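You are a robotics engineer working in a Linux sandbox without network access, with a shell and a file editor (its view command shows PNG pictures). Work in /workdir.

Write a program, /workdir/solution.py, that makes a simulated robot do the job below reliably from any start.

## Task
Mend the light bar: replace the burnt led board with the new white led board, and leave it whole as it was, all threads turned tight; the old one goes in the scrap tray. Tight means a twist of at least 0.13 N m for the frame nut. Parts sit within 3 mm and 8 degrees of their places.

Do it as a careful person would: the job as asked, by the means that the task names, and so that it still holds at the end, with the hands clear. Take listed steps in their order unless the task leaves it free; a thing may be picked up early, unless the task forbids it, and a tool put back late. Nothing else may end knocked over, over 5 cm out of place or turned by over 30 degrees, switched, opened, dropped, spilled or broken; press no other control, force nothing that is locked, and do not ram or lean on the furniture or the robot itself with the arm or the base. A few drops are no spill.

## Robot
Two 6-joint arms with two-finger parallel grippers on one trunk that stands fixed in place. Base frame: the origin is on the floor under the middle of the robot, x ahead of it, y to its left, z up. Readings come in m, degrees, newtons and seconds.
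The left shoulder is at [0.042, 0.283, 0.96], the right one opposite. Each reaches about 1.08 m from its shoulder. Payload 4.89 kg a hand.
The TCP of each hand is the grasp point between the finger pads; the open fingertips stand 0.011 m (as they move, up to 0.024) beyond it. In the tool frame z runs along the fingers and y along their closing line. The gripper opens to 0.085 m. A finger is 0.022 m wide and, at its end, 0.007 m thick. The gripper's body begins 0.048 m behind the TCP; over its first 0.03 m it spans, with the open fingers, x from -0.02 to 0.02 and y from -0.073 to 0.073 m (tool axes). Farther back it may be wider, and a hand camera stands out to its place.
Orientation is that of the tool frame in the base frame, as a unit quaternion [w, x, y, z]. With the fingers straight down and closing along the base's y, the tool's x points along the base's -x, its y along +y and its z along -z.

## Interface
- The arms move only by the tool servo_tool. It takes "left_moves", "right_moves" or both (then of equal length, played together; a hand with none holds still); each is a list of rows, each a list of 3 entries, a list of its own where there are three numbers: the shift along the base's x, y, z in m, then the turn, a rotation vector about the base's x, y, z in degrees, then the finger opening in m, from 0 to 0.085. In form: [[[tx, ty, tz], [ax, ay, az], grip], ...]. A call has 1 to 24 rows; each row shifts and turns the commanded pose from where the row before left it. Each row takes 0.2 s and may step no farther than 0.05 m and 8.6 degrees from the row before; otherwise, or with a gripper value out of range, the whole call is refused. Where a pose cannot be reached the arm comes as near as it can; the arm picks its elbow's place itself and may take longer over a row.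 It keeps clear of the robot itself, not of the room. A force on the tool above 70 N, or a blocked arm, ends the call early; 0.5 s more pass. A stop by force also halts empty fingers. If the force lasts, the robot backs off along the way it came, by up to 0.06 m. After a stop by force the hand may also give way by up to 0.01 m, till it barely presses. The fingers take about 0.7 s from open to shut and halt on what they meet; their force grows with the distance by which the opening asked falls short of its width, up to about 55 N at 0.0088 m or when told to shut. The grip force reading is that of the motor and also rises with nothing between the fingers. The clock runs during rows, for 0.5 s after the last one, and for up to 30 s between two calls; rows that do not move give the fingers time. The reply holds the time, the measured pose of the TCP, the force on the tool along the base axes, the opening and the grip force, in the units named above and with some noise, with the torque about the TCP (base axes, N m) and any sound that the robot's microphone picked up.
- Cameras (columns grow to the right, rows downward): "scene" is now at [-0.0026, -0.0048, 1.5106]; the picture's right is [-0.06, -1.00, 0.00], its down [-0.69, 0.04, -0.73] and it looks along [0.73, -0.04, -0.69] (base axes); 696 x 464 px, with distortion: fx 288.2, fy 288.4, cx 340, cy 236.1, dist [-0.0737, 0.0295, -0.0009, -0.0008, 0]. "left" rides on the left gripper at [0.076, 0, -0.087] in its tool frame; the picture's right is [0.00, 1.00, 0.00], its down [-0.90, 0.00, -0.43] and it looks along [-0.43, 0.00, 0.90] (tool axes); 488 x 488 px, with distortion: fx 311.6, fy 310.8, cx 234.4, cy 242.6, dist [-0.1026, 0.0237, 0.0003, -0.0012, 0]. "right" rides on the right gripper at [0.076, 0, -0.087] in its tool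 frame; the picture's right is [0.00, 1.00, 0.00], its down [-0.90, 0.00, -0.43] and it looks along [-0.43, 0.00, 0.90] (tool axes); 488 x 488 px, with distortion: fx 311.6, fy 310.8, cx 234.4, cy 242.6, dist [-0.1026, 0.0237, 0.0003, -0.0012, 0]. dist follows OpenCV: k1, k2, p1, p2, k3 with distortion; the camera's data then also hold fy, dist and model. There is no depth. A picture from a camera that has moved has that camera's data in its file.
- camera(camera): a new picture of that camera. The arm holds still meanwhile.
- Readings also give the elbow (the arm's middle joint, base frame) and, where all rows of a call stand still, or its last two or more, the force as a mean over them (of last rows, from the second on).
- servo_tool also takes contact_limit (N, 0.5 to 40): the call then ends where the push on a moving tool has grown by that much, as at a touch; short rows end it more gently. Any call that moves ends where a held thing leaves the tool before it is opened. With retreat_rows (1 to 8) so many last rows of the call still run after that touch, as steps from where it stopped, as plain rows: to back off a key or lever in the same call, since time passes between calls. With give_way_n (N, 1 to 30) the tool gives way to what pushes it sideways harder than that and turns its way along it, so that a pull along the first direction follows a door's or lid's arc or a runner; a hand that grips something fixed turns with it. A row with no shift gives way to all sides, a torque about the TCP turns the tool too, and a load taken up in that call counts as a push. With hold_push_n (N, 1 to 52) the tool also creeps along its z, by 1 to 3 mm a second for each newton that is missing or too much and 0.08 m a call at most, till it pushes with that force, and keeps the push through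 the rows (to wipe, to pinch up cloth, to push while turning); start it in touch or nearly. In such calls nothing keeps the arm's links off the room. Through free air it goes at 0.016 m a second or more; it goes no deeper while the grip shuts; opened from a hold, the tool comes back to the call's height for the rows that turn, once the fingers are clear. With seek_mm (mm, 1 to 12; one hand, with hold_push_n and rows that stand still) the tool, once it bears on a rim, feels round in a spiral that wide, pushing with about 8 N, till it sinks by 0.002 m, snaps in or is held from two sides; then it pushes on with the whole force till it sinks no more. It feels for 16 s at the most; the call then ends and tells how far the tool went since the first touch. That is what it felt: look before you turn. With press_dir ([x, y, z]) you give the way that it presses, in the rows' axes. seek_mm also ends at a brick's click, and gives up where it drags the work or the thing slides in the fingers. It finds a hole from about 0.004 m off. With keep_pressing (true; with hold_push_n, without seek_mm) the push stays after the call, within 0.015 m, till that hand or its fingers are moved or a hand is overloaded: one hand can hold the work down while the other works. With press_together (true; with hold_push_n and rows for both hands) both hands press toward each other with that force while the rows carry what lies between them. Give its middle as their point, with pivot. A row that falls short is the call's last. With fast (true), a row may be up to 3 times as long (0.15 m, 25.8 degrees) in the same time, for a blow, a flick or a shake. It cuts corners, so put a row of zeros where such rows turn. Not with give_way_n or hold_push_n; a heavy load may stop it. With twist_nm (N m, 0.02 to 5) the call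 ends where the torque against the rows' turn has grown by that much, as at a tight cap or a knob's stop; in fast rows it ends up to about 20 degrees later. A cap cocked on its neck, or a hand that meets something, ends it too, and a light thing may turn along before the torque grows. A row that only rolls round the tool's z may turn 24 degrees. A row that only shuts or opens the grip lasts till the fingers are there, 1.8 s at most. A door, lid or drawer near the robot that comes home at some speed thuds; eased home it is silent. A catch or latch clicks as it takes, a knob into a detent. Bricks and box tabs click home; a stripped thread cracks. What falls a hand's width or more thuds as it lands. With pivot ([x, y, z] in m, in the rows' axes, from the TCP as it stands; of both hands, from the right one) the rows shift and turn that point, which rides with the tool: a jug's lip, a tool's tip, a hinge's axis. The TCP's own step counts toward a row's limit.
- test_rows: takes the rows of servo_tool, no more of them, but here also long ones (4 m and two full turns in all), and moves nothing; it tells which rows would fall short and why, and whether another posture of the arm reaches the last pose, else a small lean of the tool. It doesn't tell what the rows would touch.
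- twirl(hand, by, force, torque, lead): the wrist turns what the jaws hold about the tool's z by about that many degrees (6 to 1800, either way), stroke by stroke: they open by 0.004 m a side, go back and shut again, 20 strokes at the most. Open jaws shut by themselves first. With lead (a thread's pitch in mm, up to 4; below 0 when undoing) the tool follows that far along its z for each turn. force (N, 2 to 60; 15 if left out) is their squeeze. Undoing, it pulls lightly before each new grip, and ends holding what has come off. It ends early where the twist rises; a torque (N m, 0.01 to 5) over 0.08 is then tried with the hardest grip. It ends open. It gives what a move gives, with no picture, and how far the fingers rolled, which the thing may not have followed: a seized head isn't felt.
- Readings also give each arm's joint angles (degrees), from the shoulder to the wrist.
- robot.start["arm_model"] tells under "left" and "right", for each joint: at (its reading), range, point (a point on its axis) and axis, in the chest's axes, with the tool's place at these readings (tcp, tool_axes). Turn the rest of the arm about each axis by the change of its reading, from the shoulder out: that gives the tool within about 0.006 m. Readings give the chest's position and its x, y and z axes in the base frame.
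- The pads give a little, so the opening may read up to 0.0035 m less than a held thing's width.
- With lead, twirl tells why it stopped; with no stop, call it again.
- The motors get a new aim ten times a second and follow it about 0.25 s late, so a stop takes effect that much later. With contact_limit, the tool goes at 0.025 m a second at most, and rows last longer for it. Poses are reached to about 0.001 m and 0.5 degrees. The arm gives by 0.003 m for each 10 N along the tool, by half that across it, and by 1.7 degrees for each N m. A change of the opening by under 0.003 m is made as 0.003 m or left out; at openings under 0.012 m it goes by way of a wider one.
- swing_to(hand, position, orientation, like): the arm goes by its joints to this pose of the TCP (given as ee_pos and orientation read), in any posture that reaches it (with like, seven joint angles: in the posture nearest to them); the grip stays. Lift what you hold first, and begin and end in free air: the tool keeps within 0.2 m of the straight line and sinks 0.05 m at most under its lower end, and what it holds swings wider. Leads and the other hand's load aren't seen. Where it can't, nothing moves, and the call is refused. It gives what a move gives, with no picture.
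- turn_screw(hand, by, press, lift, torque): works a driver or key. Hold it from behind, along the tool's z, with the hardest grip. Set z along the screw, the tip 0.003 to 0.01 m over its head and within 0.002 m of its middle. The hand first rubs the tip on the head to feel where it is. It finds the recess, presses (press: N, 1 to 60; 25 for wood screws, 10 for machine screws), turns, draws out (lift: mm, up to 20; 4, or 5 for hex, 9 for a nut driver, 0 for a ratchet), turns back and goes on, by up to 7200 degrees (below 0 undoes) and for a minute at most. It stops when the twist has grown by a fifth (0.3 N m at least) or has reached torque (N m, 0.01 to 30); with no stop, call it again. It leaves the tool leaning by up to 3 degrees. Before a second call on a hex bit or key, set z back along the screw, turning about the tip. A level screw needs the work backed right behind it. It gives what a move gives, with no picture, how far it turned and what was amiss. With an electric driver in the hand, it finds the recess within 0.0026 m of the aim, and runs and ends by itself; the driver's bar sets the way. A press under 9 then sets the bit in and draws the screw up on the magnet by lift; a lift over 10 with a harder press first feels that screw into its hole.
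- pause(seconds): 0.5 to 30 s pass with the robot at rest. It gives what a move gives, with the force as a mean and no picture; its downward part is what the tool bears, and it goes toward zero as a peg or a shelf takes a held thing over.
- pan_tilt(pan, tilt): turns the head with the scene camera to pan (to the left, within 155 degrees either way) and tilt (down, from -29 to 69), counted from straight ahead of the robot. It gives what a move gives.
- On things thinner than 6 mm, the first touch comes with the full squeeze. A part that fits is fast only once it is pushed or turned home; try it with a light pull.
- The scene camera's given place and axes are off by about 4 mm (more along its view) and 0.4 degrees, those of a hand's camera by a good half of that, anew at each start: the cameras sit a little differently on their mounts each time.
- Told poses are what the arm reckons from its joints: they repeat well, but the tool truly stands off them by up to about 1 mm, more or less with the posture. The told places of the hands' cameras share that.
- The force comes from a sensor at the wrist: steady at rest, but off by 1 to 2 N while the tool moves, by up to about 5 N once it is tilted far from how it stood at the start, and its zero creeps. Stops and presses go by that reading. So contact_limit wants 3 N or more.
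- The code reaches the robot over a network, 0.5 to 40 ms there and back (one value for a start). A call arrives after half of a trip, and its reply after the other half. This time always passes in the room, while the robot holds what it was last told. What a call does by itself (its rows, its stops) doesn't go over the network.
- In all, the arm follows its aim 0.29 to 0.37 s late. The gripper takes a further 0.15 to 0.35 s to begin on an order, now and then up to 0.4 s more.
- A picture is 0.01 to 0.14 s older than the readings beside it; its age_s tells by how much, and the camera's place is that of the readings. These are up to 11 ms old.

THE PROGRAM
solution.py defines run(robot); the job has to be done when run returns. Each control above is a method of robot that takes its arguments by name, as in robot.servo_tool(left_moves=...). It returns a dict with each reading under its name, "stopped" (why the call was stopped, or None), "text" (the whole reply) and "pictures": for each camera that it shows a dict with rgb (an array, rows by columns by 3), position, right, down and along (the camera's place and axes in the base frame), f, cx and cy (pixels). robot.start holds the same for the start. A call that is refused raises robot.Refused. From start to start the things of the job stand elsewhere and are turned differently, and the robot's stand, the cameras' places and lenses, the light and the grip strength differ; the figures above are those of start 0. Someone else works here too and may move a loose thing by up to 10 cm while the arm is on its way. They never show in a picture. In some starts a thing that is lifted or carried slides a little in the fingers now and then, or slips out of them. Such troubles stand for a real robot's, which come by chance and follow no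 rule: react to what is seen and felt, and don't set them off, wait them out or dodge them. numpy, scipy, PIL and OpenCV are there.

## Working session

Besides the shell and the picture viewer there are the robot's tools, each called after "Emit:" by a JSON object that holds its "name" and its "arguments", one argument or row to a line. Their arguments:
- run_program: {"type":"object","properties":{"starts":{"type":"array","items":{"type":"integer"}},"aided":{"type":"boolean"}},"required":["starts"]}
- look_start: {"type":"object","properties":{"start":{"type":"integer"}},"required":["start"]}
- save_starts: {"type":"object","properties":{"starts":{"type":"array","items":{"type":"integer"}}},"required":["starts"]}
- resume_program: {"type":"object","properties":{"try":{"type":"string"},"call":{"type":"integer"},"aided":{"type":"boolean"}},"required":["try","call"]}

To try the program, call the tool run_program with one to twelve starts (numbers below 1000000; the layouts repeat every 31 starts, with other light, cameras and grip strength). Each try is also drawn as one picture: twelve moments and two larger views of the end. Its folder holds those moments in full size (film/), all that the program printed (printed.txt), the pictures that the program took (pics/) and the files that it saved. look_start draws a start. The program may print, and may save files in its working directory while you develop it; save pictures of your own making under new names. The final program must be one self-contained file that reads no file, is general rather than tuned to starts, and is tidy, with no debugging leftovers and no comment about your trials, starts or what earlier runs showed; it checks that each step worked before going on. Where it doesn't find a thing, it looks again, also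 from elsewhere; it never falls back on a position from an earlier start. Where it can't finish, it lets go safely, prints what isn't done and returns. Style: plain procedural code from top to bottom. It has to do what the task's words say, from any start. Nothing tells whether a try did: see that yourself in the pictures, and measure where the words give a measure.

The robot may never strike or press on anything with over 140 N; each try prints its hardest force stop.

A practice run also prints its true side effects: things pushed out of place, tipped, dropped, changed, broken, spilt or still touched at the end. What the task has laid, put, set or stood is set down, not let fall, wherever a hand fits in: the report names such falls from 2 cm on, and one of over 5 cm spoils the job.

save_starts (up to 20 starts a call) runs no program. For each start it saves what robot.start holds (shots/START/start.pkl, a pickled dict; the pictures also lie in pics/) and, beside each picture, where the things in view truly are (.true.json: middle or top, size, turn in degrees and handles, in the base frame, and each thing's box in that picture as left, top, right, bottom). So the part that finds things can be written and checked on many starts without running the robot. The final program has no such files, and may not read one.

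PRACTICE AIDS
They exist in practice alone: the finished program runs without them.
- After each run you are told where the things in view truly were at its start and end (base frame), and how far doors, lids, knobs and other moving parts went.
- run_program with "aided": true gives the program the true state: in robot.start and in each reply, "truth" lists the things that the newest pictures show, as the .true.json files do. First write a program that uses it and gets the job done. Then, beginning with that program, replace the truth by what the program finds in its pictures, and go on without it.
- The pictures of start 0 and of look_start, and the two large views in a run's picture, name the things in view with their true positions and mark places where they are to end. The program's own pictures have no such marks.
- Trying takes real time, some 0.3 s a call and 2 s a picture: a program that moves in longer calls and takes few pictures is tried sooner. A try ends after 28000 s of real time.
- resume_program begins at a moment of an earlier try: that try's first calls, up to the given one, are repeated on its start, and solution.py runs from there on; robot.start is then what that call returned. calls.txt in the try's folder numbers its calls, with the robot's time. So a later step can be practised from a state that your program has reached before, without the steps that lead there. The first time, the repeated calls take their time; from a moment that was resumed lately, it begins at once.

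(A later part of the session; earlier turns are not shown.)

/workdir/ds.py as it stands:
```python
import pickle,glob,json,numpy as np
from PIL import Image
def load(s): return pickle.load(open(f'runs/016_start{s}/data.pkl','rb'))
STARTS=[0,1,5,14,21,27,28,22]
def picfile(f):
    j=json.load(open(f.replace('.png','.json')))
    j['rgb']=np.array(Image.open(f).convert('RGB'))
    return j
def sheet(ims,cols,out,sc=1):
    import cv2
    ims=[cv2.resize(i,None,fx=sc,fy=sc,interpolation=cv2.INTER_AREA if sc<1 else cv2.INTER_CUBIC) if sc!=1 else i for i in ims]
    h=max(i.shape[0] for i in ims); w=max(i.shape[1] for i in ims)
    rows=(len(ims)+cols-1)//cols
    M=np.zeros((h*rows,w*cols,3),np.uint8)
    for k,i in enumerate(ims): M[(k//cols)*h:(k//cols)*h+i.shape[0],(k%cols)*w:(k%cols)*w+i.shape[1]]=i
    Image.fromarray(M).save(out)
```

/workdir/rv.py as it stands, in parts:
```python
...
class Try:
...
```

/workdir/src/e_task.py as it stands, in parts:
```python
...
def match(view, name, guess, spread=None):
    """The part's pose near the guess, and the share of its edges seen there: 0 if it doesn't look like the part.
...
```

Emit:
{"name": "run_program", "arguments": {
  "starts": [74,45,0,3,6,8,13,21,22,24,27,29],
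  "aided": true
}}

```text
start 74: the program ran to its end; ended at 861 s after 352 calls; force stops 0; side effects: none; picture: runs/028_start74/film.png
truly, at the start (base frame, m): white led board middle [0.904, -0.063, 0.803], turned -111.0 degrees; opal diffuser middle [0.87, 0.09, 0.791], turned -90.0 degrees; clamp frame middle [0.87, 0.09, 0.788], turned -90.0 degrees; frame nut middle [0.87, 0.176, 0.803], turned -90.0 degrees; frame nut middle [0.87, 0.004, 0.803], turned -90.0 degrees; lightbar scrap top [0.872, -0.165, 0.764], turned -90.0 degrees; scrap tray middle [0.872, -0.165, 0.773], turned -90.0 degrees; light bar board middle [0.825, 0.09, 0.759], turned -90.0 degrees
truly, at the end (base frame, m): white led board middle [0.775, 0.09, 0.767], turned -105.0 degrees; opal diffuser middle [0.867, -0.127, 0.789], turned -90.0 degrees; clamp frame middle [0.776, 0.331, 0.765], turned -90.0 degrees; frame nut middle [0.791, 0.22, 0.77], turned -51.0 degrees; frame nut middle [0.792, -0.038, 0.77], turned -50.0 degrees; burnt led board middle [0.871, 0.09, 0.773], turned -90.0 degrees; lightbar scrap top [0.872, -0.165, 0.764], turned -90.0 degrees
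truly, parts that move: right clamp knob turns from 0 (shut) to 120 (open) degrees: 0 at the start, 0 to 0 on the way, 0 at the end; touch panel turns from 21 (shut) to 50 (open) degrees: 20.7 at the start, 20.7 to 20.7 on the way, 20.7 at the end; left clamp knob turns from 0 (shut) to 120 (open) degrees: 0 at the start, 0 to 0 on the way, 0 at the end; near dimmer dial turns from -120 (shut) to 120 (open) degrees: 0 at the start, 0 to 0 on the way, 0 at the end; near light head turns from -20 (shut) to 30 (open) degrees: 0 at the start, 0 to 0 on the way, 0 at the end; right spring contact slides from 0 (shut) to 4 (open) mm: -0 at the start, -0 to -0 on the way, -0 at the end; left spring contact slides from 0 (shut) to 4 (open) mm: -0 at the start, -0 to -0 on the way, -0 at the end; near light switch turns from -12 (shut) to 12 (open) degrees: 12 at the start, 12 to 12 on the way, 12 at the end
Stopped because it is out of reach.
Not done: lay aside diffuser, scrap burnt board, put on white board, put on diffuser, put on frame

start 45: the program ran to its end; ended at 1079 s after 517 calls; force stops 0; side effects: none; picture: runs/028_start45/film.png
truly, at the start (base frame, m): white led board middle [0.682, -0.119, 0.769], turned 82.0 degrees; opal diffuser middle [0.82, 0.09, 0.791], turned -90.0 degrees; clamp frame middle [0.82, 0.09, 0.788], turned -90.0 degrees; frame nut middle [0.82, 0.176, 0.803], turned -90.0 degrees; frame nut middle [0.82, 0.004, 0.803], turned -90.0 degrees; lightbar scrap top [0.822, -0.165, 0.764], turned -90.0 degrees; scrap tray middle [0.822, -0.165, 0.773], turned -90.0 degrees; light bar board middle [0.775, 0.09, 0.759], turned -90.0 degrees; light bar housing middle [0.82, 0.09, 0.779], turned -90.0 degrees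; sticky notes middle [0.97, 0.36, 0.755], turned -97.0 degrees; mug middle [0.98, 0.5, 0.797], turned -30.0 degrees; stylus middle [0.966, -0.3, 0.753], turned -78.0 degrees; light bar leaflet middle [0.976, 0.09, 0.883], turned -90.0 degrees; rechargeable battery middle [0.925, 0.585, 0.775], turned -90.0 degrees
truly, at the end (base frame, m): white led board middle [0.82, 0.089, 0.773], turned 90.0 degrees; opal diffuser middle [0.854, 0.21, 0.785], turned -80.0 degrees; clamp frame middle [0.725, 0.331, 0.765], turned -90.0 degrees; frame nut middle [0.742, 0.176, 0.77], turned -56.0 degrees; frame nut middle [0.742, 0.003, 0.77], turned -52.0 degrees; burnt led board middle [0.821, -0.164, 0.771], turned -90.0 degrees; lightbar scrap top [0.822, -0.165, 0.764], turned -90.0 degrees
truly, parts that move: near dimmer dial turns from -120 (shut) to 120 (open) degrees: 0 at the start, 0 to 0 on the way, 0 at the end; near light switch turns from -12 (shut) to 12 (open) degrees: 12 at the start, 12 to 12 on the way, 12 at the end; near light head turns from -20 (shut) to 30 (open) degrees: 0 at the start, 0 to 0 on the way, 0 at the end; touch panel turns from 21 (shut) to 50 (open) degrees: 20.7 at the start, 20.7 to 20.7 on the way, 20.7 at the end
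Stopped because it is out of reach.
Not done: put on diffuser, put on frame

start 0: the program ran to its end; ended at 872 s after 389 calls; force stops 0; side effects: none; picture: runs/028_start0/film.png
truly, at the start (base frame, m): white led board middle [0.717, -0.17, 0.775], turned -90.0 degrees; opal diffuser middle [0.82, 0.09, 0.791], turned -90.0 degrees; clamp frame middle [0.82, 0.09, 0.788], turned -90.0 degrees; frame nut middle [0.82, 0.176, 0.803], turned -90.0 degrees; frame nut middle [0.82, 0.004, 0.803], turned -90.0 degrees; lightbar scrap top [0.822, -0.165, 0.764], turned -90.0 degrees; scrap tray middle [0.822, -0.165, 0.773], turned -90.0 degrees; light bar board middle [0.775, 0.09, 0.759], turned -90.0 degrees
truly, at the end (base frame, m): white led board middle [0.783, 0.017, 0.78], turned -90.0 degrees; opal diffuser middle [0.822, 0.329, 0.771], turned -90.0 degrees; clamp frame middle [0.726, 0.33, 0.765], turned -90.0 degrees; frame nut middle [0.745, 0.182, 0.77], turned -53.0 degrees; frame nut middle [0.741, 0.004, 0.77], turned -49.0 degrees; burnt led board middle [0.821, -0.165, 0.771], turned -90.0 degrees; lightbar scrap top [0.822, -0.165, 0.764], turned -90.0 degrees
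truly, parts that move: near dimmer dial turns from -120 (shut) to 120 (open) degrees: 0 at the start, 0 to 0 on the way, 0 at the end; near light head turns from -20 (shut) to 30 (open) degrees: 0 at the start, 0 to 0 on the way, 0 at the end; near light switch turns from -12 (shut) to 12 (open) degrees: 12 at the start, 12 to 12 on the way, 12 at the end; touch panel turns from 21 (shut) to 50 (open) degrees: 20.7 at the start, 20.7 to 20.7 on the way, 20.7 at the end
Stopped because row 1 steps farther than a row can; nothing moved.
Not done: put on white board, put on diffuser, put on frame

start 3: the program ran to its end; ended at 916 s after 403 calls; force stops 0; side effects: none; picture: runs/028_start3/film.png
truly, at the start (base frame, m): white led board middle [0.782, 0.039, 0.767], turned 90.0 degrees; opal diffuser middle [0.92, 0.19, 0.791], turned -90.0 degrees; clamp frame middle [0.92, 0.19, 0.788], turned -90.0 degrees; frame nut middle [0.92, 0.276, 0.803], turned -90.0 degrees; frame nut middle [0.92, 0.104, 0.803], turned -90.0 degrees; lightbar scrap top [0.922, -0.065, 0.764], turned -90.0 degrees
truly, at the end (base frame, m): white led board middle [0.867, 0.127, 0.777], turned 92.0 degrees; opal diffuser middle [0.825, 0.43, 0.771], turned -90.0 degrees; clamp frame middle [0.92, 0.43, 0.765], turned -90.0 degrees; frame nut middle [0.842, 0.276, 0.77], turned -46.0 degrees; frame nut middle [0.841, 0.104, 0.771], turned -58.0 degrees; burnt led board middle [0.922, -0.065, 0.771], turned -90.0 degrees; lightbar scrap top [0.922, -0.065, 0.764], turned -90.0 degrees
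truly, parts that move: near dimmer dial turns from -120 (shut) to 120 (open) degrees: 0 at the start, 0 to 0 on the way, 0 at the end
Stopped because it is out of reach.
Not done: put on white board, put on diffuser, put on frame

start 6: the program ran to its end; ended at 724 s after 336 calls; force stops 0; side effects: none; picture: runs/028_start6/film.png
truly, at the start (base frame, m): white led board middle [0.849, -0.055, 0.767], turned -4.0 degrees; opal diffuser middle [0.87, 0.09, 0.791], turned -90.0 degrees; clamp frame middle [0.87, 0.09, 0.788], turned -90.0 degrees; frame nut middle [0.87, 0.176, 0.803], turned -90.0 degrees; frame nut middle [0.87, 0.004, 0.803], turned -90.0 degrees; lightbar scrap top [0.854, -0.203, 0.764], turned 85.0 degrees; scrap tray middle [0.854, -0.203, 0.773], turned 85.0 degrees; light bar board middle [0.825, 0.09, 0.759], turned -90.0 degrees; light bar housing middle [0.87, 0.09, 0.779], turned -90.0 degrees
truly, at the end (base frame, m): white led board middle [0.849, -0.055, 0.767], turned -4.0 degrees; opal diffuser middle [0.822, 0.156, 0.782], turned -92.0 degrees; clamp frame middle [0.775, 0.33, 0.765], turned -90.0 degrees; frame nut middle [0.791, 0.176, 0.77], turned -55.0 degrees; frame nut middle [0.792, 0.003, 0.77], turned -47.0 degrees; burnt led board middle [0.87, 0.089, 0.773], turned -90.0 degrees; lightbar scrap top [0.854, -0.203, 0.764], turned 85.0 degrees
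truly, parts that move: near dimmer dial turns from -120 (shut) to 120 (open) degrees: 0 at the start, 0 to 0 on the way, 0 at the end; near light switch turns from -12 (shut) to 12 (open) degrees: 12 at the start, 12 to 12 on the way, 12 at the end; near light head turns from -20 (shut) to 30 (open) degrees: 0 at the start, 0 to 0 on the way, 0 at the end
Stopped because the fingers could not be brought round the diffuser.
Not done: lay aside diffuser, scrap burnt board, put on white board, put on diffuser, put on frame

start 8: the program ran to its end; ended at 1054 s after 480 calls; force stops 0; side effects: none; picture: runs/028_start8/film.png
truly, at the start (base frame, m): white led board middle [0.794, -0.21, 0.772], turned 90.0 degrees; opal diffuser middle [0.87, -0.01, 0.791], turned -90.0 degrees; clamp frame middle [0.87, -0.01, 0.788], turned -90.0 degrees; frame nut middle [0.87, 0.076, 0.803], turned -90.0 degrees; frame nut middle [0.87, -0.096, 0.803], turned -90.0 degrees; lightbar scrap top [0.872, -0.265, 0.764], turned -90.0 degrees; scrap tray middle [0.872, -0.265, 0.773], turned -90.0 degrees
truly, at the end (base frame, m): white led board middle [0.799, -0.089, 0.767], turned 88.0 degrees; opal diffuser middle [0.87, 0.23, 0.771], turned -90.0 degrees; clamp frame middle [0.774, 0.229, 0.765], turned -90.0 degrees; frame nut middle [0.792, 0.076, 0.77], turned -43.0 degrees; frame nut middle [0.747, -0.091, 0.77], turned -134.0 degrees; burnt led board middle [0.871, -0.265, 0.771], turned -90.0 degrees; lightbar scrap top [0.872, -0.265, 0.764], turned -90.0 degrees
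truly, parts that move: near dimmer dial turns from -120 (shut) to 120 (open) degrees: 0 at the start, 0 to 0 on the way, 0 at the end; near light head turns from -20 (shut) to 30 (open) degrees: 0 at the start, 0 to 0 on the way, 0 at the end; near light switch turns from -12 (shut) to 12 (open) degrees: 12 at the start, 12 to 12 on the way, 12 at the end; touch panel turns from 21 (shut) to 50 (open) degrees: 20.7 at the start, 20.7 to 20.7 on the way, 20.7 at the end; right clamp knob turns from 0 (shut) to 120 (open) degrees: 0 at the start, 0 to 0 on the way, 0 at the end; left clamp knob turns from 0 (shut) to 120 (open) degrees: 0 at the start, 0 to 0 on the way, 0 at the end; right spring contact slides from 0 (shut) to 4 (open) mm: -0 at the start, -0 to -0 on the way, -0 at the end; left spring contact slides from 0 (shut) to 4 (open) mm: -0 at the start, -0 to -0 on the way, -0 at the end
Stopped because the white board was not found.
Not done: put on white board, put on diffuser, put on frame

start 13: the program ran to its end; ended at 844 s after 380 calls; force stops 0; side effects: none; picture: runs/028_start13/film.png
truly, at the start (base frame, m): white led board middle [0.826, -0.188, 0.772], turned 88.0 degrees; opal diffuser middle [0.92, 0.14, 0.791], turned -90.0 degrees; clamp frame middle [0.92, 0.14, 0.788], turned -90.0 degrees; frame nut middle [0.92, 0.226, 0.803], turned -90.0 degrees; frame nut middle [0.92, 0.054, 0.803], turned -90.0 degrees; lightbar scrap top [0.818, 0.015, 0.764], turned 84.0 degrees; scrap tray middle [0.818, 0.015, 0.773], turned 84.0 degrees
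truly, at the end (base frame, m): white led board middle [0.921, -0.1, 0.767], turned 90.0 degrees; opal diffuser middle [0.92, 0.38, 0.771], turned -90.0 degrees; clamp frame middle [0.825, 0.38, 0.765], turned -90.0 degrees; frame nut middle [0.842, 0.225, 0.77], turned -49.0 degrees; frame nut middle [0.842, 0.14, 0.77], turned -38.0 degrees; burnt led board middle [0.821, 0.021, 0.771], turned -95.0 degrees; lightbar scrap top [0.818, 0.015, 0.764], turned 84.0 degrees
truly, parts that move: near light head turns from -20 (shut) to 30 (open) degrees: 0 at the start, 0 to 0 on the way, 0 at the end; near light switch turns from -12 (shut) to 12 (open) degrees: 12 at the start, 12 to 12 on the way, 12 at the end; near dimmer dial turns from -120 (shut) to 120 (open) degrees: 0 at the start, 0 to 0 on the way, 0 at the end; right clamp knob turns from 0 (shut) to 120 (open) degrees: 0 at the start, 0 to 0 on the way, 0 at the end; touch panel turns from 21 (shut) to 50 (open) degrees: 20.7 at the start, 20.7 to 20.7 on the way, 20.7 at the end
Stopped because it is out of reach.
Not done: put on white board, put on diffuser, put on frame

start 21: the program ran to its end; ended at 745 s after 341 calls; force stops 0; side effects: none; picture: runs/028_start21/film.png
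truly, at the start (base frame, m): white led board middle [0.692, -0.232, 0.772], turned -107.0 degrees; opal diffuser middle [0.82, 0.04, 0.791], turned -90.0 degrees; clamp frame middle [0.82, 0.04, 0.788], turned -90.0 degrees; frame nut middle [0.82, 0.126, 0.803], turned -90.0 degrees; frame nut middle [0.82, -0.046, 0.803], turned -90.0 degrees; lightbar scrap top [0.822, -0.215, 0.764], turned -90.0 degrees; scrap tray middle [0.822, -0.215, 0.773], turned -90.0 degrees; light bar board middle [0.775, 0.04, 0.759], turned -90.0 degrees; stylus middle [0.966, -0.35, 0.753], turned -78.0 degrees; light bar housing middle [0.82, 0.04, 0.779], turned -90.0 degrees
truly, at the end (base frame, m): white led board middle [0.692, -0.232, 0.772], turned -107.0 degrees; opal diffuser middle [0.78, 0.167, 0.782], turned -105.0 degrees; clamp frame middle [0.726, 0.279, 0.765], turned -90.0 degrees; frame nut middle [0.728, 0.139, 0.77], turned 78.0 degrees; frame nut middle [0.743, -0.045, 0.77], turned -43.0 degrees; burnt led board middle [0.82, 0.04, 0.773], turned -90.0 degrees; lightbar scrap top [0.822, -0.215, 0.764], turned -90.0 degrees
truly, parts that move: near dimmer dial turns from -120 (shut) to 120 (open) degrees: 0 at the start, 0 to 0 on the way, 0 at the end; near light head turns from -20 (shut) to 30 (open) degrees: 0 at the start, 0 to 0 on the way, 0 at the end; near light switch turns from -12 (shut) to 12 (open) degrees: 12 at the start, 12 to 12 on the way, 12 at the end
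Stopped because the fingers could not be brought round the diffuser.
Not done: lay aside diffuser, scrap burnt board, put on white board, put on diffuser, put on frame

start 22: the program ran to its end; ended at 796 s after 366 calls; force stops 0; side effects: none; picture: runs/028_start22/film.png
truly, at the start (base frame, m): white led board middle [0.634, -0.11, 0.769], turned 89.0 degrees; opal diffuser middle [0.77, 0.19, 0.791], turned -90.0 degrees; clamp frame middle [0.77, 0.19, 0.788], turned -90.0 degrees; frame nut middle [0.77, 0.276, 0.803], turned -90.0 degrees; frame nut middle [0.77, 0.104, 0.803], turned -90.0 degrees; lightbar scrap top [0.772, -0.065, 0.764], turned -90.0 degrees; light bar board middle [0.725, 0.19, 0.759], turned -90.0 degrees; light bar housing middle [0.77, 0.19, 0.779], turned -90.0 degrees; scrap tray middle [0.772, -0.065, 0.773], turned -90.0 degrees
truly, at the end (base frame, m): white led board middle [0.634, -0.11, 0.769], turned 89.0 degrees; opal diffuser middle [0.714, 0.165, 0.784], turned -86.0 degrees; clamp frame middle [0.675, 0.43, 0.765], turned -90.0 degrees; frame nut middle [0.692, 0.275, 0.77], turned -48.0 degrees; frame nut middle [0.691, 0.103, 0.771], turned -44.0 degrees; burnt led board middle [0.77, 0.19, 0.773], turned -90.0 degrees; lightbar scrap top [0.772, -0.065, 0.764], turned -90.0 degrees
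truly, parts that move: near dimmer dial turns from -120 (shut) to 120 (open) degrees: 0 at the start, 0 to 0 on the way, 0 at the end; near light switch turns from -12 (shut) to 12 (open) degrees: 12 at the start, 12 to 12 on the way, 12 at the end; near light head turns from -20 (shut) to 30 (open) degrees: 0 at the start, 0 to 0 on the way, 0 at the end
Stopped because the fingers could not be brought round the diffuser.
Not done: lay aside diffuser, scrap burnt board, put on white board, put on diffuser, put on frame

start 24: the program ran to its end; ended at 588 s after 239 calls; force stops 0; side effects: none; picture: runs/028_start24/film.png
truly, at the start (base frame, m): white led board middle [0.638, -0.215, 0.768], turned -89.0 degrees; opal diffuser middle [0.77, 0.14, 0.791], turned -90.0 degrees; clamp frame middle [0.77, 0.14, 0.788], turned -90.0 degrees; frame nut middle [0.77, 0.226, 0.803], turned -90.0 degrees; frame nut middle [0.77, 0.054, 0.803], turned -90.0 degrees; lightbar scrap top [0.761, -0.095, 0.764], turned 93.0 degrees; mug middle [0.93, 0.55, 0.797], turned -30.0 degrees; sticky notes middle [0.92, 0.41, 0.755], turned -97.0 degrees; rechargeable battery middle [0.875, 0.635, 0.775], turned -90.0 degrees; scrap tray middle [0.761, -0.095, 0.773], turned 93.0 degrees; light bar housing middle [0.77, 0.14, 0.779], turned -90.0 degrees; light bar board middle [0.725, 0.14, 0.759], turned -90.0 degrees; rechargeable battery middle [0.875, 0.67, 0.775], turned -90.0 degrees; right spring contact middle [0.879, 0.744, 0.824], slid to -0.0 (shut 0.0, open 0.004); light bar leaflet middle [0.926, 0.14, 0.883], turned -90.0 degrees; left spring contact middle [0.879, 0.766, 0.824], slid to -0.0 (shut 0.0, open 0.004)
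truly, at the end (base frame, m): white led board middle [0.638, -0.215, 0.768], turned -89.0 degrees; opal diffuser middle [0.77, 0.14, 0.791], turned -90.0 degrees; clamp frame middle [0.807, 0.201, 0.785], turned -90.0 degrees; frame nut middle [0.693, 0.226, 0.77], turned -53.0 degrees; frame nut middle [0.693, 0.054, 0.77], turned -66.0 degrees; lightbar scrap top [0.761, -0.095, 0.764], turned 93.0 degrees
truly, parts that move: right spring contact slides from 0 (shut) to 4 (open) mm: -0 at the start, -0 to -0 on the way, -0 at the end; left spring contact slides from 0 (shut) to 4 (open) mm: -0 at the start, -0 to -0 on the way, -0 at the end; near dimmer dial turns from -120 (shut) to 120 (open) degrees: 0 at the start, 0 to 0 on the way, 0 at the end
Stopped because it is out of reach.
Not done: lay aside frame, lay aside diffuser, scrap burnt board, put on white board, put on diffuser, put on frame

start 27: the program ran to its end; ended at 716 s after 302 calls; force stops 0; side effects: none; picture: runs/028_start27/film.png
truly, at the start (base frame, m): white led board middle [0.767, -0.22, 0.775], turned -90.0 degrees; opal diffuser middle [0.87, 0.04, 0.791], turned -90.0 degrees; clamp frame middle [0.87, 0.04, 0.788], turned -90.0 degrees; frame nut middle [0.87, 0.126, 0.803], turned -90.0 degrees; frame nut middle [0.87, -0.046, 0.803], turned -90.0 degrees; lightbar scrap top [0.849, -0.186, 0.764], turned -93.0 degrees; scrap tray middle [0.849, -0.186, 0.773], turned -93.0 degrees
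truly, at the end (base frame, m): white led board middle [0.767, -0.22, 0.775], turned -90.0 degrees; opal diffuser middle [0.831, 0.157, 0.784], turned -92.0 degrees; clamp frame middle [0.775, 0.28, 0.765], turned -90.0 degrees; frame nut middle [0.793, 0.126, 0.77], turned -40.0 degrees; frame nut middle [0.793, -0.046, 0.77], turned -44.0 degrees; burnt led board middle [0.87, 0.04, 0.773], turned -90.0 degrees; lightbar scrap top [0.849, -0.186, 0.764], turned -93.0 degrees
truly, parts that move: near dimmer dial turns from -120 (shut) to 120 (open) degrees: 0 at the start, 0 to 0 on the way, 0 at the end; near light head turns from -20 (shut) to 30 (open) degrees: 0 at the start, 0 to 0 on the way, 0 at the end; near light switch turns from -12 (shut) to 12 (open) degrees: 12 at the start, 12 to 12 on the way, 12 at the end
Stopped because there is no room to lay the diffuser down.
Not done: lay aside diffuser, scrap burnt board, put on white board, put on diffuser, put on frame

start 29: the program ran to its end; ended at 1138 s after 584 calls; force stops 0; side effects: none; picture: runs/028_start29/film.png
truly, at the start (base frame, m): white led board middle [0.767, -0.27, 0.775], turned -90.0 degrees; opal diffuser middle [0.87, -0.01, 0.791], turned -90.0 degrees; clamp frame middle [0.87, -0.01, 0.788], turned -90.0 degrees; frame nut middle [0.87, 0.076, 0.803], turned -90.0 degrees; frame nut middle [0.87, -0.096, 0.803], turned -90.0 degrees; lightbar scrap top [0.872, -0.265, 0.764], turned -90.0 degrees; scrap tray middle [0.872, -0.265, 0.773], turned -90.0 degrees; light bar board middle [0.825, -0.01, 0.759], turned -90.0 degrees
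truly, at the end (base frame, m): opal diffuser middle [0.87, -0.009, 0.791], turned -91.0 degrees; clamp frame middle [0.872, 0.075, 0.791], turned -92.0 degrees; frame nut middle [0.778, 0.081, 0.769], turned -66.0 degrees; frame nut middle [0.791, -0.096, 0.77], turned -47.0 degrees; burnt led board middle [0.872, -0.265, 0.771], turned -90.0 degrees; lightbar scrap top [0.872, -0.265, 0.764], turned -90.0 degrees
truly, parts that move: near dimmer dial turns from -120 (shut) to 120 (open) degrees: 0 at the start, 0 to 0 on the way, 0 at the end; near light switch turns from -12 (shut) to 12 (open) degrees: 12 at the start, 12 to 12 on the way, 12 at the end; near light head turns from -20 (shut) to 30 (open) degrees: 0 at the start, 0 to 0 on the way, 0 at the end; touch panel turns from 21 (shut) to 50 (open) degrees: 20.7 at the start, 20.7 to 20.7 on the way, 20.7 at the end
Stopped because the bar is not ready for the frame.
Not done: put on frame
```

```bash
cd /workdir && cat > drops.py <<'EOF'
import sys,glob,re,pickle,numpy as np
key={'frame':'clamp frame','diffuser':'diffuser','white board':'white led','burnt board':'burnt'}
for d in sorted(glob.glob(f'runs/{sys.argv[1]}_start*'),key=lambda d:int(d.split('start')[1])):
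    L=open(d+'/log.txt').read().split('\n'); S=pickle.load(open(d+'/shots.pkl','rb')); step=''; out=[]
    for l in L:
        if '=====' in l: step=l.split('===== ')[1].split()[0]
        m=re.match(r'#(\d+) \S+ NOTE dropped ([a-z ]+) \[(.*)\]',l)
        if m:
            n=min(k for k in S if k>int(m[1])); x=S[n]
            t=[t for t in x['truth'] if key[m[2]] in t['name']]
            if not t: out.append(f'  {step} {m[2]} #{n} unseen'); continue
            t=t[0]; r=np.linalg.inv(x['bar'])@[*t['centre'],1]*1000
            at=[round(float(a)) for a in m[3].split()]
            out.append(f"  {step} {m[2]} #{n} at {at} -> {r[:3].round().astype(int).tolist()} yaw {(t['yaw'])%180-90:.0f} tilt {t['tilt']}")
    print('--',d,'last',max(S)); print('\n'.join(out))
EOF
python3 drops.py 028
```

```text
-- runs/028_start0 last 383
  lay_aside frame #206 at [58, 0] -> [71, 0, 34] yaw 0 tilt 11
  lay_aside frame #224 at [185, 0] -> [187, 0, 25] yaw 1 tilt 11
  lay_aside diffuser #261 at [131, 0] -> [133, 3, 38] yaw -2 tilt 16
  lay_aside diffuser #287 at [36, 69] -> [38, 66, 26] yaw -5 tilt 8
  scrap burnt board #328 at [-170, -2] -> [-196, -1, 27] yaw 0 tilt 13
  put_on white board #369 at [-73, 28] -> [-72, 36, 20] yaw 0 tilt 53
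-- runs/028_start3 last 400
  lay_aside frame #206 at [145, 0] -> [146, 1, 30] yaw 0 tilt 14
  lay_aside frame #224 at [152, 1] -> [154, 1, 29] yaw 0 tilt 13
  lay_aside diffuser #286 at [189, 0] -> [190, 0, 28] yaw 0 tilt 3
  lay_aside diffuser #304 at [195, 13] -> [200, 13, 23] yaw -5 tilt 0
  scrap burnt board #343 at [-82, -1] -> [-63, 7, 36] yaw -19 tilt 32
  scrap burnt board #361 at [-229, -3] -> [-231, -1, 24] yaw -4 tilt 10
  put_on white board #400 at [-61, 56] -> [-63, 53, 19] yaw 2 tilt 36
-- runs/028_start6 last 330
  lay_aside frame #198 at [160, 0] -> [161, 0, 28] yaw 0 tilt 13
  lay_aside frame #216 at [164, 5] -> [166, 5, 27] yaw 0 tilt 12
  lay_aside diffuser #256 at [43, 1] -> [38, 7, 41] yaw 11 tilt 17
  lay_aside diffuser #274 at [79, 5] -> [67, 49, 23] yaw -1 tilt 29
-- runs/028_start8 last 477
  lay_aside frame #204 at [139, 1] -> [138, 2, 31] yaw 0 tilt 14
  lay_aside frame #225 at [157, 2] -> [158, 3, 29] yaw 0 tilt 13
  lay_aside diffuser #265 at [12, 1] -> [14, -3, 43] yaw -1 tilt 6
  lay_aside diffuser #283 at [118, -3] -> [122, -2, 41] yaw 3 tilt 17
  scrap burnt board #385 at [-34, 0] -> [-30, 3, 32] yaw -1 tilt 15
  scrap burnt board #403 at [-87, 1] -> [-81, 55, 21] yaw -17 tilt 16
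  put_on white board #440 at [-78, 32] -> [-79, 73, 9] yaw -2 tilt 180
-- runs/028_start13 last 377
  lay_aside frame #206 at [21, 0] -> [21, 1, 39] yaw 0 tilt 8
  lay_aside frame #224 at [48, 1] -> [62, 0, 35] yaw 0 tilt 11
  lay_aside diffuser #263 at [58, 1] -> [49, 0, 54] yaw 0 tilt 9
  scrap burnt board #303 at [-119, 99] -> [-118, 100, 12] yaw -5 tilt 0
  put_on white board #321 at [-28, 8] -> [-27, 1, 21] yaw 0 tilt 7
  put_on white board #347 at [-43, 0] -> [-41, 0, 32] yaw 1 tilt 17
-- runs/028_start21 last 335
  lay_aside frame #208 at [157, 0] -> [157, 1, 27] yaw 0 tilt 13
  lay_aside frame #240 at [157, 2] -> [157, 2, 27] yaw -1 tilt 13
  lay_aside diffuser #280 at [131, 0] -> [127, 41, 22] yaw -15 tilt 29
-- runs/028_start22 last 360
  lay_aside frame #206 at [113, 1] -> [113, 0, 32] yaw 0 tilt 14
  lay_aside frame #224 at [179, 1] -> [180, 0, 27] yaw 0 tilt 11
  lay_aside diffuser #264 at [142, 1] -> [141, 0, 37] yaw 1 tilt 15
  lay_aside diffuser #293 at [-25, 60] -> [-25, 54, 25] yaw 4 tilt 21
-- runs/028_start24 last 236
  lay_aside frame #206 at [25, 1] -> [26, 0, 38] yaw 0 tilt 8
  lay_aside frame #224 at [44, 1] -> [61, -35, 25] yaw 0 tilt 53
-- runs/028_start27 last 299
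  lay_aside frame #211 at [186, 0] -> [185, 1, 25] yaw -1 tilt 11
  lay_aside frame #226 at [187, 3] -> [189, 4, 18] yaw -1 tilt 7
  lay_aside diffuser #263 at [174, 0] -> [171, 0, 23] yaw -1 tilt 7
  lay_aside diffuser #289 at [117, 29] -> [116, 40, 25] yaw -2 tilt 38
-- runs/028_start29 last 581
  lay_aside frame #218 at [24, -1] -> [27, 0, 40] yaw 0 tilt 8
  lay_aside frame #239 at [171, -1] -> [171, 0, 20] yaw 1 tilt 8
  lay_aside diffuser #278 at [73, 0] -> [63, 0, 57] yaw 0 tilt 10
  scrap burnt board #317 at [-100, -1] -> [-102, 1, 44] yaw 0 tilt 8
  scrap burnt board #332 at [-105, 1] -> [-107, -26, 31] yaw -22 tilt 22
  put_on white board #372 at [-121, 47] -> [-123, 55, 17] yaw -7 tilt 31
  put_on white board #390 at [-16, 7] -> [-12, -1, 21] yaw -3 tilt 6
  put_on diffuser #488 at [105, 0] -> [106, 50, 22] yaw -19 tilt 27
  put_on diffuser #506 at [40, 17] -> [44, 48, 23] yaw -1 tilt 29
  put_on frame #560 at [199, 0] -> [204, 1, 10] yaw 0 tilt 2
  put_on frame #578 at [83, 0] -> [84, 0, 32] yaw -2 tilt 13
-- runs/028_start45 last 514
  lay_aside frame #206 at [61, 0] -> [82, 0, 32] yaw 1 tilt 13
  lay_aside frame #224 at [174, 0] -> [176, -1, 26] yaw 1 tilt 12
  lay_aside diffuser #264 at [197, 0] -> [198, 0, 16] yaw 0 tilt 2
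  lay_aside diffuser #290 at [179, 10] -> [179, 7, 31] yaw -2 tilt 12
  scrap burnt board #366 at [-35, -1] -> [-31, -3, 31] yaw 2 tilt 15
  scrap burnt board #384 at [-146, -3] -> [-143, -2, 32] yaw 3 tilt 4
  put_on white board #422 at [-63, 41] -> [-62, 53, 11] yaw -3 tilt 11
  put_on white board #440 at [-31, 25] -> [-31, 27, 28] yaw -2 tilt 0
  put_on diffuser #514 at [124, 0] -> [121, -35, 26] yaw 10 tilt 45
-- runs/028_start74 last 349
  lay_aside frame #249 at [113, -1] -> [112, -2, 32] yaw 0 tilt 14
  lay_aside frame #267 at [125, -1] -> [124, -4, 32] yaw -2 tilt 14
  lay_aside diffuser #320 at [149, -1] -> [150, 0, 36] yaw 1 tilt 14
  lay_aside diffuser #346 at [-145, 1] -> [-198, -1, 34] yaw 0 tilt 10
```

```bash
cd /workdir && for f in runs/0{18,23,26,27}_*/log.txt; do awk -v F=$(echo $f | cut -d/ -f2) '/=====/{step=$4" "$5" "$6} /STOP/ && !/as much as/ && !/torque grew/ {l=$0; sub(/.*STOP /,"",l); print F, step, $1, $5, $6,$7,$8,$9,$10, substr(l,1,70)}' $f; done | cut -c1-190 | head -40; ls -d runs/0{18,23,26,27}_* | wc -l
```

```text
018_start14 screw_on left nut #440 24 {'twist_nm': 0.22} [827.30 173.50 838.70] stopped in row 11 (left hand): the held thing left the tool; the comma
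018_start14 screw_on left nut #492 24 {'twist_nm': 0.08} [834.00 174.70 845.70] stopped in row 15 (left hand): the held thing left the tool; the comma
018_start20 screw_on left nut #380 24 {'twist_nm': 0.22} [826.40 126.40 834.40] stopped in row 20 (left hand): the held thing left the tool; the comma
018_start20 screw_on left nut #390 24 {'twist_nm': 0.22} [827.10 125.90 834.80] stopped in row 18 (left hand): the held thing left the tool; the comma
018_start3 lay_aside diffuser  #156 7 {'contact_limit': 8} [919.40 202.70 835.50] stopped in row 7 (left hand): the held thing left the tool; the comman
018_start3 screw_on left nut #470 16 {'twist_nm': 0.22} [922.90 277.30 834.50] stopped in row 16 (left hand): the held thing left the tool; the comma
018_start6 put_on diffuser  #221 12 {'contact_limit': 8} [869.70 341.80 824.40] stopped in row 10 (left hand): the held thing left the tool; the comma
018_start6 screw_on left nut #500 1 [869.50 175.70 845.50] e op stopped in row 1 (left hand): the held thing left the tool; the comman
023_start83 screw_on right nut #395 7 {'contact_limit': 6} [767.10 -48.20 847.20] stopped in row 5 (left hand): the held thing left the tool; the comman
026_start5 put_on diffuser  #241 13 {'contact_limit': 6} [820.60 382.60 837.20] stopped in row 4 (left hand): the held thing left the tool; the comman
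026_start6 lay_aside frame  #140 9 {'contact_limit': 8} [870.60 100.90 832.70] stopped in row 8 (left hand): the held thing left the tool; the comman
026_start6 put_on white board #221 13 {'contact_limit': 8} [849.80 -52.10 829.10] stopped in row 11 (right hand): the held thing left the tool; the comm
027_start31 screw_on right nut #459 18 {'contact_limit': 6} [729.30 313.80 842.30] stopped in row 1 (left hand): the held thing left the tool; the comman
027_start45 put_on frame  #316 14 {'contact_limit': 6} [789.40 178.40 839.40] stopped in row 9 (left hand): the held thing left the tool; the comman
027_start59 scrap burnt board #244 11 {'contact_limit': 8} [815.90 137.90 825.70] stopped in row 9 (left hand): the held thing left the tool; the comman
48
```

```bash
cd /workdir && for s in 0:369 3:400 13:347; do d=runs/028_start${s%:*}; n=${s#*:}; echo "-- $d"; awk -v n=$n '{k=substr($1,2)+0} k>=n && !(/ sight / && $(NF-20)<0.5 && /err/ && 0)' $d/log.txt | grep -v ' sight .* 0\.[0-5][0-9] [01]\.[0-9][0-9] [01]\.[0-9][0-9] ' | cut -c1-170 | uniq | tail -9; done
```

```text
-- runs/028_start0
#380 853.5       . r 1  [769.70 16.50 800.90] e [0.10 -0.60 0.30] op 18.00 F [2.00 -0.20 0.60] Tz 0.02 el 78.50  
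#381 856.8       . r 13 {'contact_limit': 8} [769.50 16.60 849.70] e [-0.10 -0.50 0.40] op 18.00 F [1.60 -0.20 -0.20] Tz 0.03 el 77.90  
#383 857.8 sight white board 0.94 0.94 0.81 [0.7885 0.0167 0.8242 h-89.9 t54.0] err [0.22 -0.35 -1.00] dyaw 0.1 tilt 53
#383 857.8    slid [-0.06 -1.04 0.07 -0.31 0.18 0.18]
#385 859.2       . l 1  [499.70 450.20 1050.40] e [-0.30 0.20 0.40] op 42.50 F [-0.30 -0.50 -0.60] Tz -0.01 el 111.40  
#386 863.6       . r 18 {'contact_limit': 3.5} [769.50 16.50 800.70] e  op 18.00 F [1.70 -1.00 1.80] Tz 0.10 el 78.50 STOP stopped in row 18 (right hand): the force on th
#387 864.9       . r 1  [769.40 16.50 800.70] e [-0.10 0.00 0.00] op 29.90 F [1.50 -1.00 1.10] Tz 0.10 el 78.50  
#388 870.4       . r 24  [524.30 -407.00 1031.50] e [-0.40 0.20 0.40] op 29.90 F [-0.40 0.40 -0.10] Tz 0.00 el 111.30  
#389 871.9       . r 4  [499.80 -449.70 1050.30] e [-0.20 0.30 0.30] op 29.90 F [-0.20 0.30 -0.40] Tz 0.00 el 111.70  
-- runs/028_start3
#400 904.5 search white board
#400 904.5 leds 24 118 31
#400 904.5 sight white board 0.87 0.91 0.96 [0.8631 0.1275 0.7703 h92.0 t37.5] err [0.07 0.61 -1.58] dyaw -0.0 tilt 36
#400 904.5 sight white board 0.87 0.91 0.96 [0.8631 0.1275 0.7703 h92.0 t37.5] err [0.06 0.62 -1.54] dyaw -0.0 tilt 36
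#400 904.5 measure bar 0.33 0.31 [0.9198 0.1898 0.7582 h90.4 t0.0] err [-0.19 0.84 -1.84] dyaw 0.4 tilt 0
#400 904.5 measure bar 0.33 0.31 [0.9198 0.1898 0.7582 h90.4 t0.0] err [-0.21 0.82 -1.81] dyaw 0.4 tilt 0
#401 910.2       . l 1  [861.90 128.40 880.70] e [-0.90 0.10 -0.50] op 42.30 F [0.50 0.40 -0.70] Tz 0.01 el 43.70  
#402 911.6       . r 1  [500.40 -450.20 1049.90] e [0.40 -0.20 -0.10] op 41.60 F [-0.30 -0.10 -0.70] Tz 0.02 el 111.50  
#403 915.5       . l 16  [499.60 449.80 1049.40] e [-0.40 -0.20 -0.60] op 42.30 F [0.80 0.00 -0.50] Tz 0.03 el 111.50  
-- runs/028_start13
#372 829.5       . l 8 {'contact_limit': 3.5} [912.60 -100.60 801.60] e [-0.20 0.30 0.00] op 17.90 F [0.20 -1.90 -0.90] Tz 0.13 el 12.50  
#373 831.9       . l 8 {'contact_limit': 3.5} [912.80 -100.40 790.10] e  op 17.90 F [0.70 -1.80 -1.00] Tz 0.12 el 12.80 STOP stopped in row 8 (left hand): the force on th
#373 831.9 lowered 0.53 [-0.19 0.48 -0.50 -0.00 0.38 -0.21]
#374 833.3       . l 1  [912.80 -100.30 790.10] e [0.00 0.10 0.00] op 30.00 F [0.50 -1.80 -1.00] Tz 0.14 el 12.80  
#375 835.1       . l 6  [913.00 -100.40 835.00] e [0.20 0.00 -0.10] op 30.00 F [0.60 -2.20 -1.30] Tz 0.13 el 9.80  
#377 836.1 sight white board 0.94 0.95 1.00 [0.9219 -0.1004 0.7597 h90.5 t2.1] err [1.15 -0.39 -0.80] dyaw 0.5 tilt 0
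#378 837.7       . l 1  [913.00 -100.40 835.00] e [0.20 0.00 -0.10] op 42.00 F [0.40 -1.70 -1.20] Tz 0.10 el 9.80  
#379 838.5       . r 1  [499.90 -450.00 1050.30] e [-0.10 -0.00 0.30] op 85.10 F [-0.60 0.80 0.10] Tz 0.00 el 111.40  
#380 843.6       . l 22  [499.70 449.50 1050.00] e [-0.30 -0.50 0.00] op 42.00 F [0.00 0.10 -1.00] Tz -0.01 el 111.60  
```

```bash
cd /workdir && for s in 6:274 21:280 22:293; do d=runs/028_start${s%:*}; n=${s#*:}; echo "-- $d"; awk -v n=$n '{k=substr($1,2)+0} k>=n && k<n+18' $d/log.txt | awk '!($3=="sight" && $5<0.8)' | grep -v '      \. .* e \[' | cut -c1-200 | cut -d' ' -f1,3- | sed 's/  */ /g' | awk '{k=$1 $2} k!=p {print} {p=k}' | head -9; done; python3 pv.py runs/028_start6 280 2>&1 | tail -3; cat pv.py
```

```text
-- runs/028_start6
#274 search diffuser
#274 sight diffuser 0.88 0.95 0.74 [0.8256 0.1561 0.7693 h89.1 t0.0] err [4.60 0.07 -1.67] dyaw 0.1 tilt 29
#277 free diffuser [0.7748 0.3290 0.7591 h90.1 t0.0] 5411.04
#280 free diffuser [0.7753 0.0890 0.7591 h90.1 t0.0] 2476.12
#284 free diffuser [0.7758 -0.1510 0.7591 h90.1 t0.0] 2285.33
#284 grasp diffuser left 0.00 89.11 60.49
#288 sight diffuser 0.89 0.96 1.00 [0.8273 0.1560 0.7719 h89.2 t29.2] err [0.96 0.07 -0.50] dyaw 0.2 tilt 29
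#290 . l 8 {'contact_limit': 5} [803.80 168.20 814.50] e op 56.10 F [-1.20 0.60 1.40] Tz -0.05 el 91.10 STOP stopped in row 5 (left hand): the force on the tool changed by as much as was 
#291 grasp diffuser left 0.00 89.31 60.49
-- runs/028_start21
#280 search diffuser
#280 sight diffuser 0.84 0.94 0.90 [0.7831 0.1664 0.7694 h74.6 t0.0] err [3.10 -0.61 -1.57] dyaw -0.4 tilt 29
#283 free diffuser [0.7260 0.2803 0.7600 h90.0 t0.0] 5745.40
#286 free diffuser [0.7260 0.0403 0.7600 h90.0 t0.0] 2119.81
#290 free diffuser [0.7260 -0.1997 0.7600 h90.0 t0.0] 4910.79
#290 grasp diffuser right 0.00 37.84 75.73
#293 sight diffuser 0.99 0.98 0.95 [0.7851 0.1645 0.7709 h74.6 t29.1] err [-0.03 -1.01 -1.45] dyaw -0.4 tilt 29
#295 . r 8 {'contact_limit': 5} [771.80 180.90 802.80] e op 56.40 F [-1.90 0.60 2.10] Tz 0.02 el 40.40 STOP stopped in row 8 (right hand): the force on the tool changed by as much as was 
#296 grasp diffuser right 0.00 40.06 75.73
-- runs/028_start22
#293 sight diffuser 0.82 0.97 1.00 [0.7132 0.1645 0.7721 h93.7 t3.9] err [-3.26 0.05 0.12] dyaw -0.3 tilt 21
#296 free diffuser [0.6746 0.4296 0.7582 h90.2 t0.0] 3456.15
#296 grasp diffuser left 0.00 86.07 85.29
#299 sight diffuser 0.81 0.97 1.00 [0.7133 0.1647 0.7742 h93.8 t8.2] err [-2.24 0.31 2.10] dyaw -0.2 tilt 21
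#308 . l 8 {'contact_limit': 3.5} [716.60 178.10 805.30] e op 40.00 F [0.70 0.70 -0.80] Tz 0.07 el 81.00 STOP stopped in row 8 (left hand): the force on the tool changed by as much as was
#308 lowered 2.95 [-0.35 -0.16 -2.94 -0.08 0.55 -0.58]
    s.d=d; s.shots=pickle.load(open(d+'/shots.pkl','rb'))
                               ~~~~^^^^^^^^^^^^^^^^^^^^^
FileNotFoundError: [Errno 2] No such file or directory: 'runs/runs/028_start6/shots.pkl'
"""pv.py TRY n n n ... : sheet of the logged views -> o.png"""
import sys
from rv import *
S=Try('runs/'+sys.argv[1]); ims=[]
for n in map(int,sys.argv[2:]):
    p=picfile(S.files[n]); im=(255*(p['rgb']/255)**.75).astype(np.uint8).copy()
    cv2.putText(im,str(n),(5,20),0,.7,(255,255,0),2); ims.append(im)
sheet(ims,min(3,len(ims)),'o.png',1)
```

```bash
cd /workdir && cat > pv2.py <<'EOF'
"""pv2.py cols scale TRY:n ... : sheet of logged views from several tries -> o.png"""
import sys
from rv import *
ims=[]
for a in sys.argv[3:]:
    t,n=a.split(':'); S=Try('runs/'+t); n=min(k for k in S.shots if k>=int(n))
    p=picfile(S.files[n]); im=(255*(p['rgb']/255)**.75).astype(np.uint8).copy()
    cv2.putText(im,f'{t[4:]} {n}',(5,20),0,.7,(255,255,0),2); ims.append(im)
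sheet(ims,int(sys.argv[1]),'o.png',float(sys.argv[2]))
EOF
python3 pv2.py 4 .9 028_start6:280 028_start6:288 028_start21:293 028_start22:299 028_start24:224 028_start45:514 028_start27:289 028_start8:440
```

```text
(no output)
```

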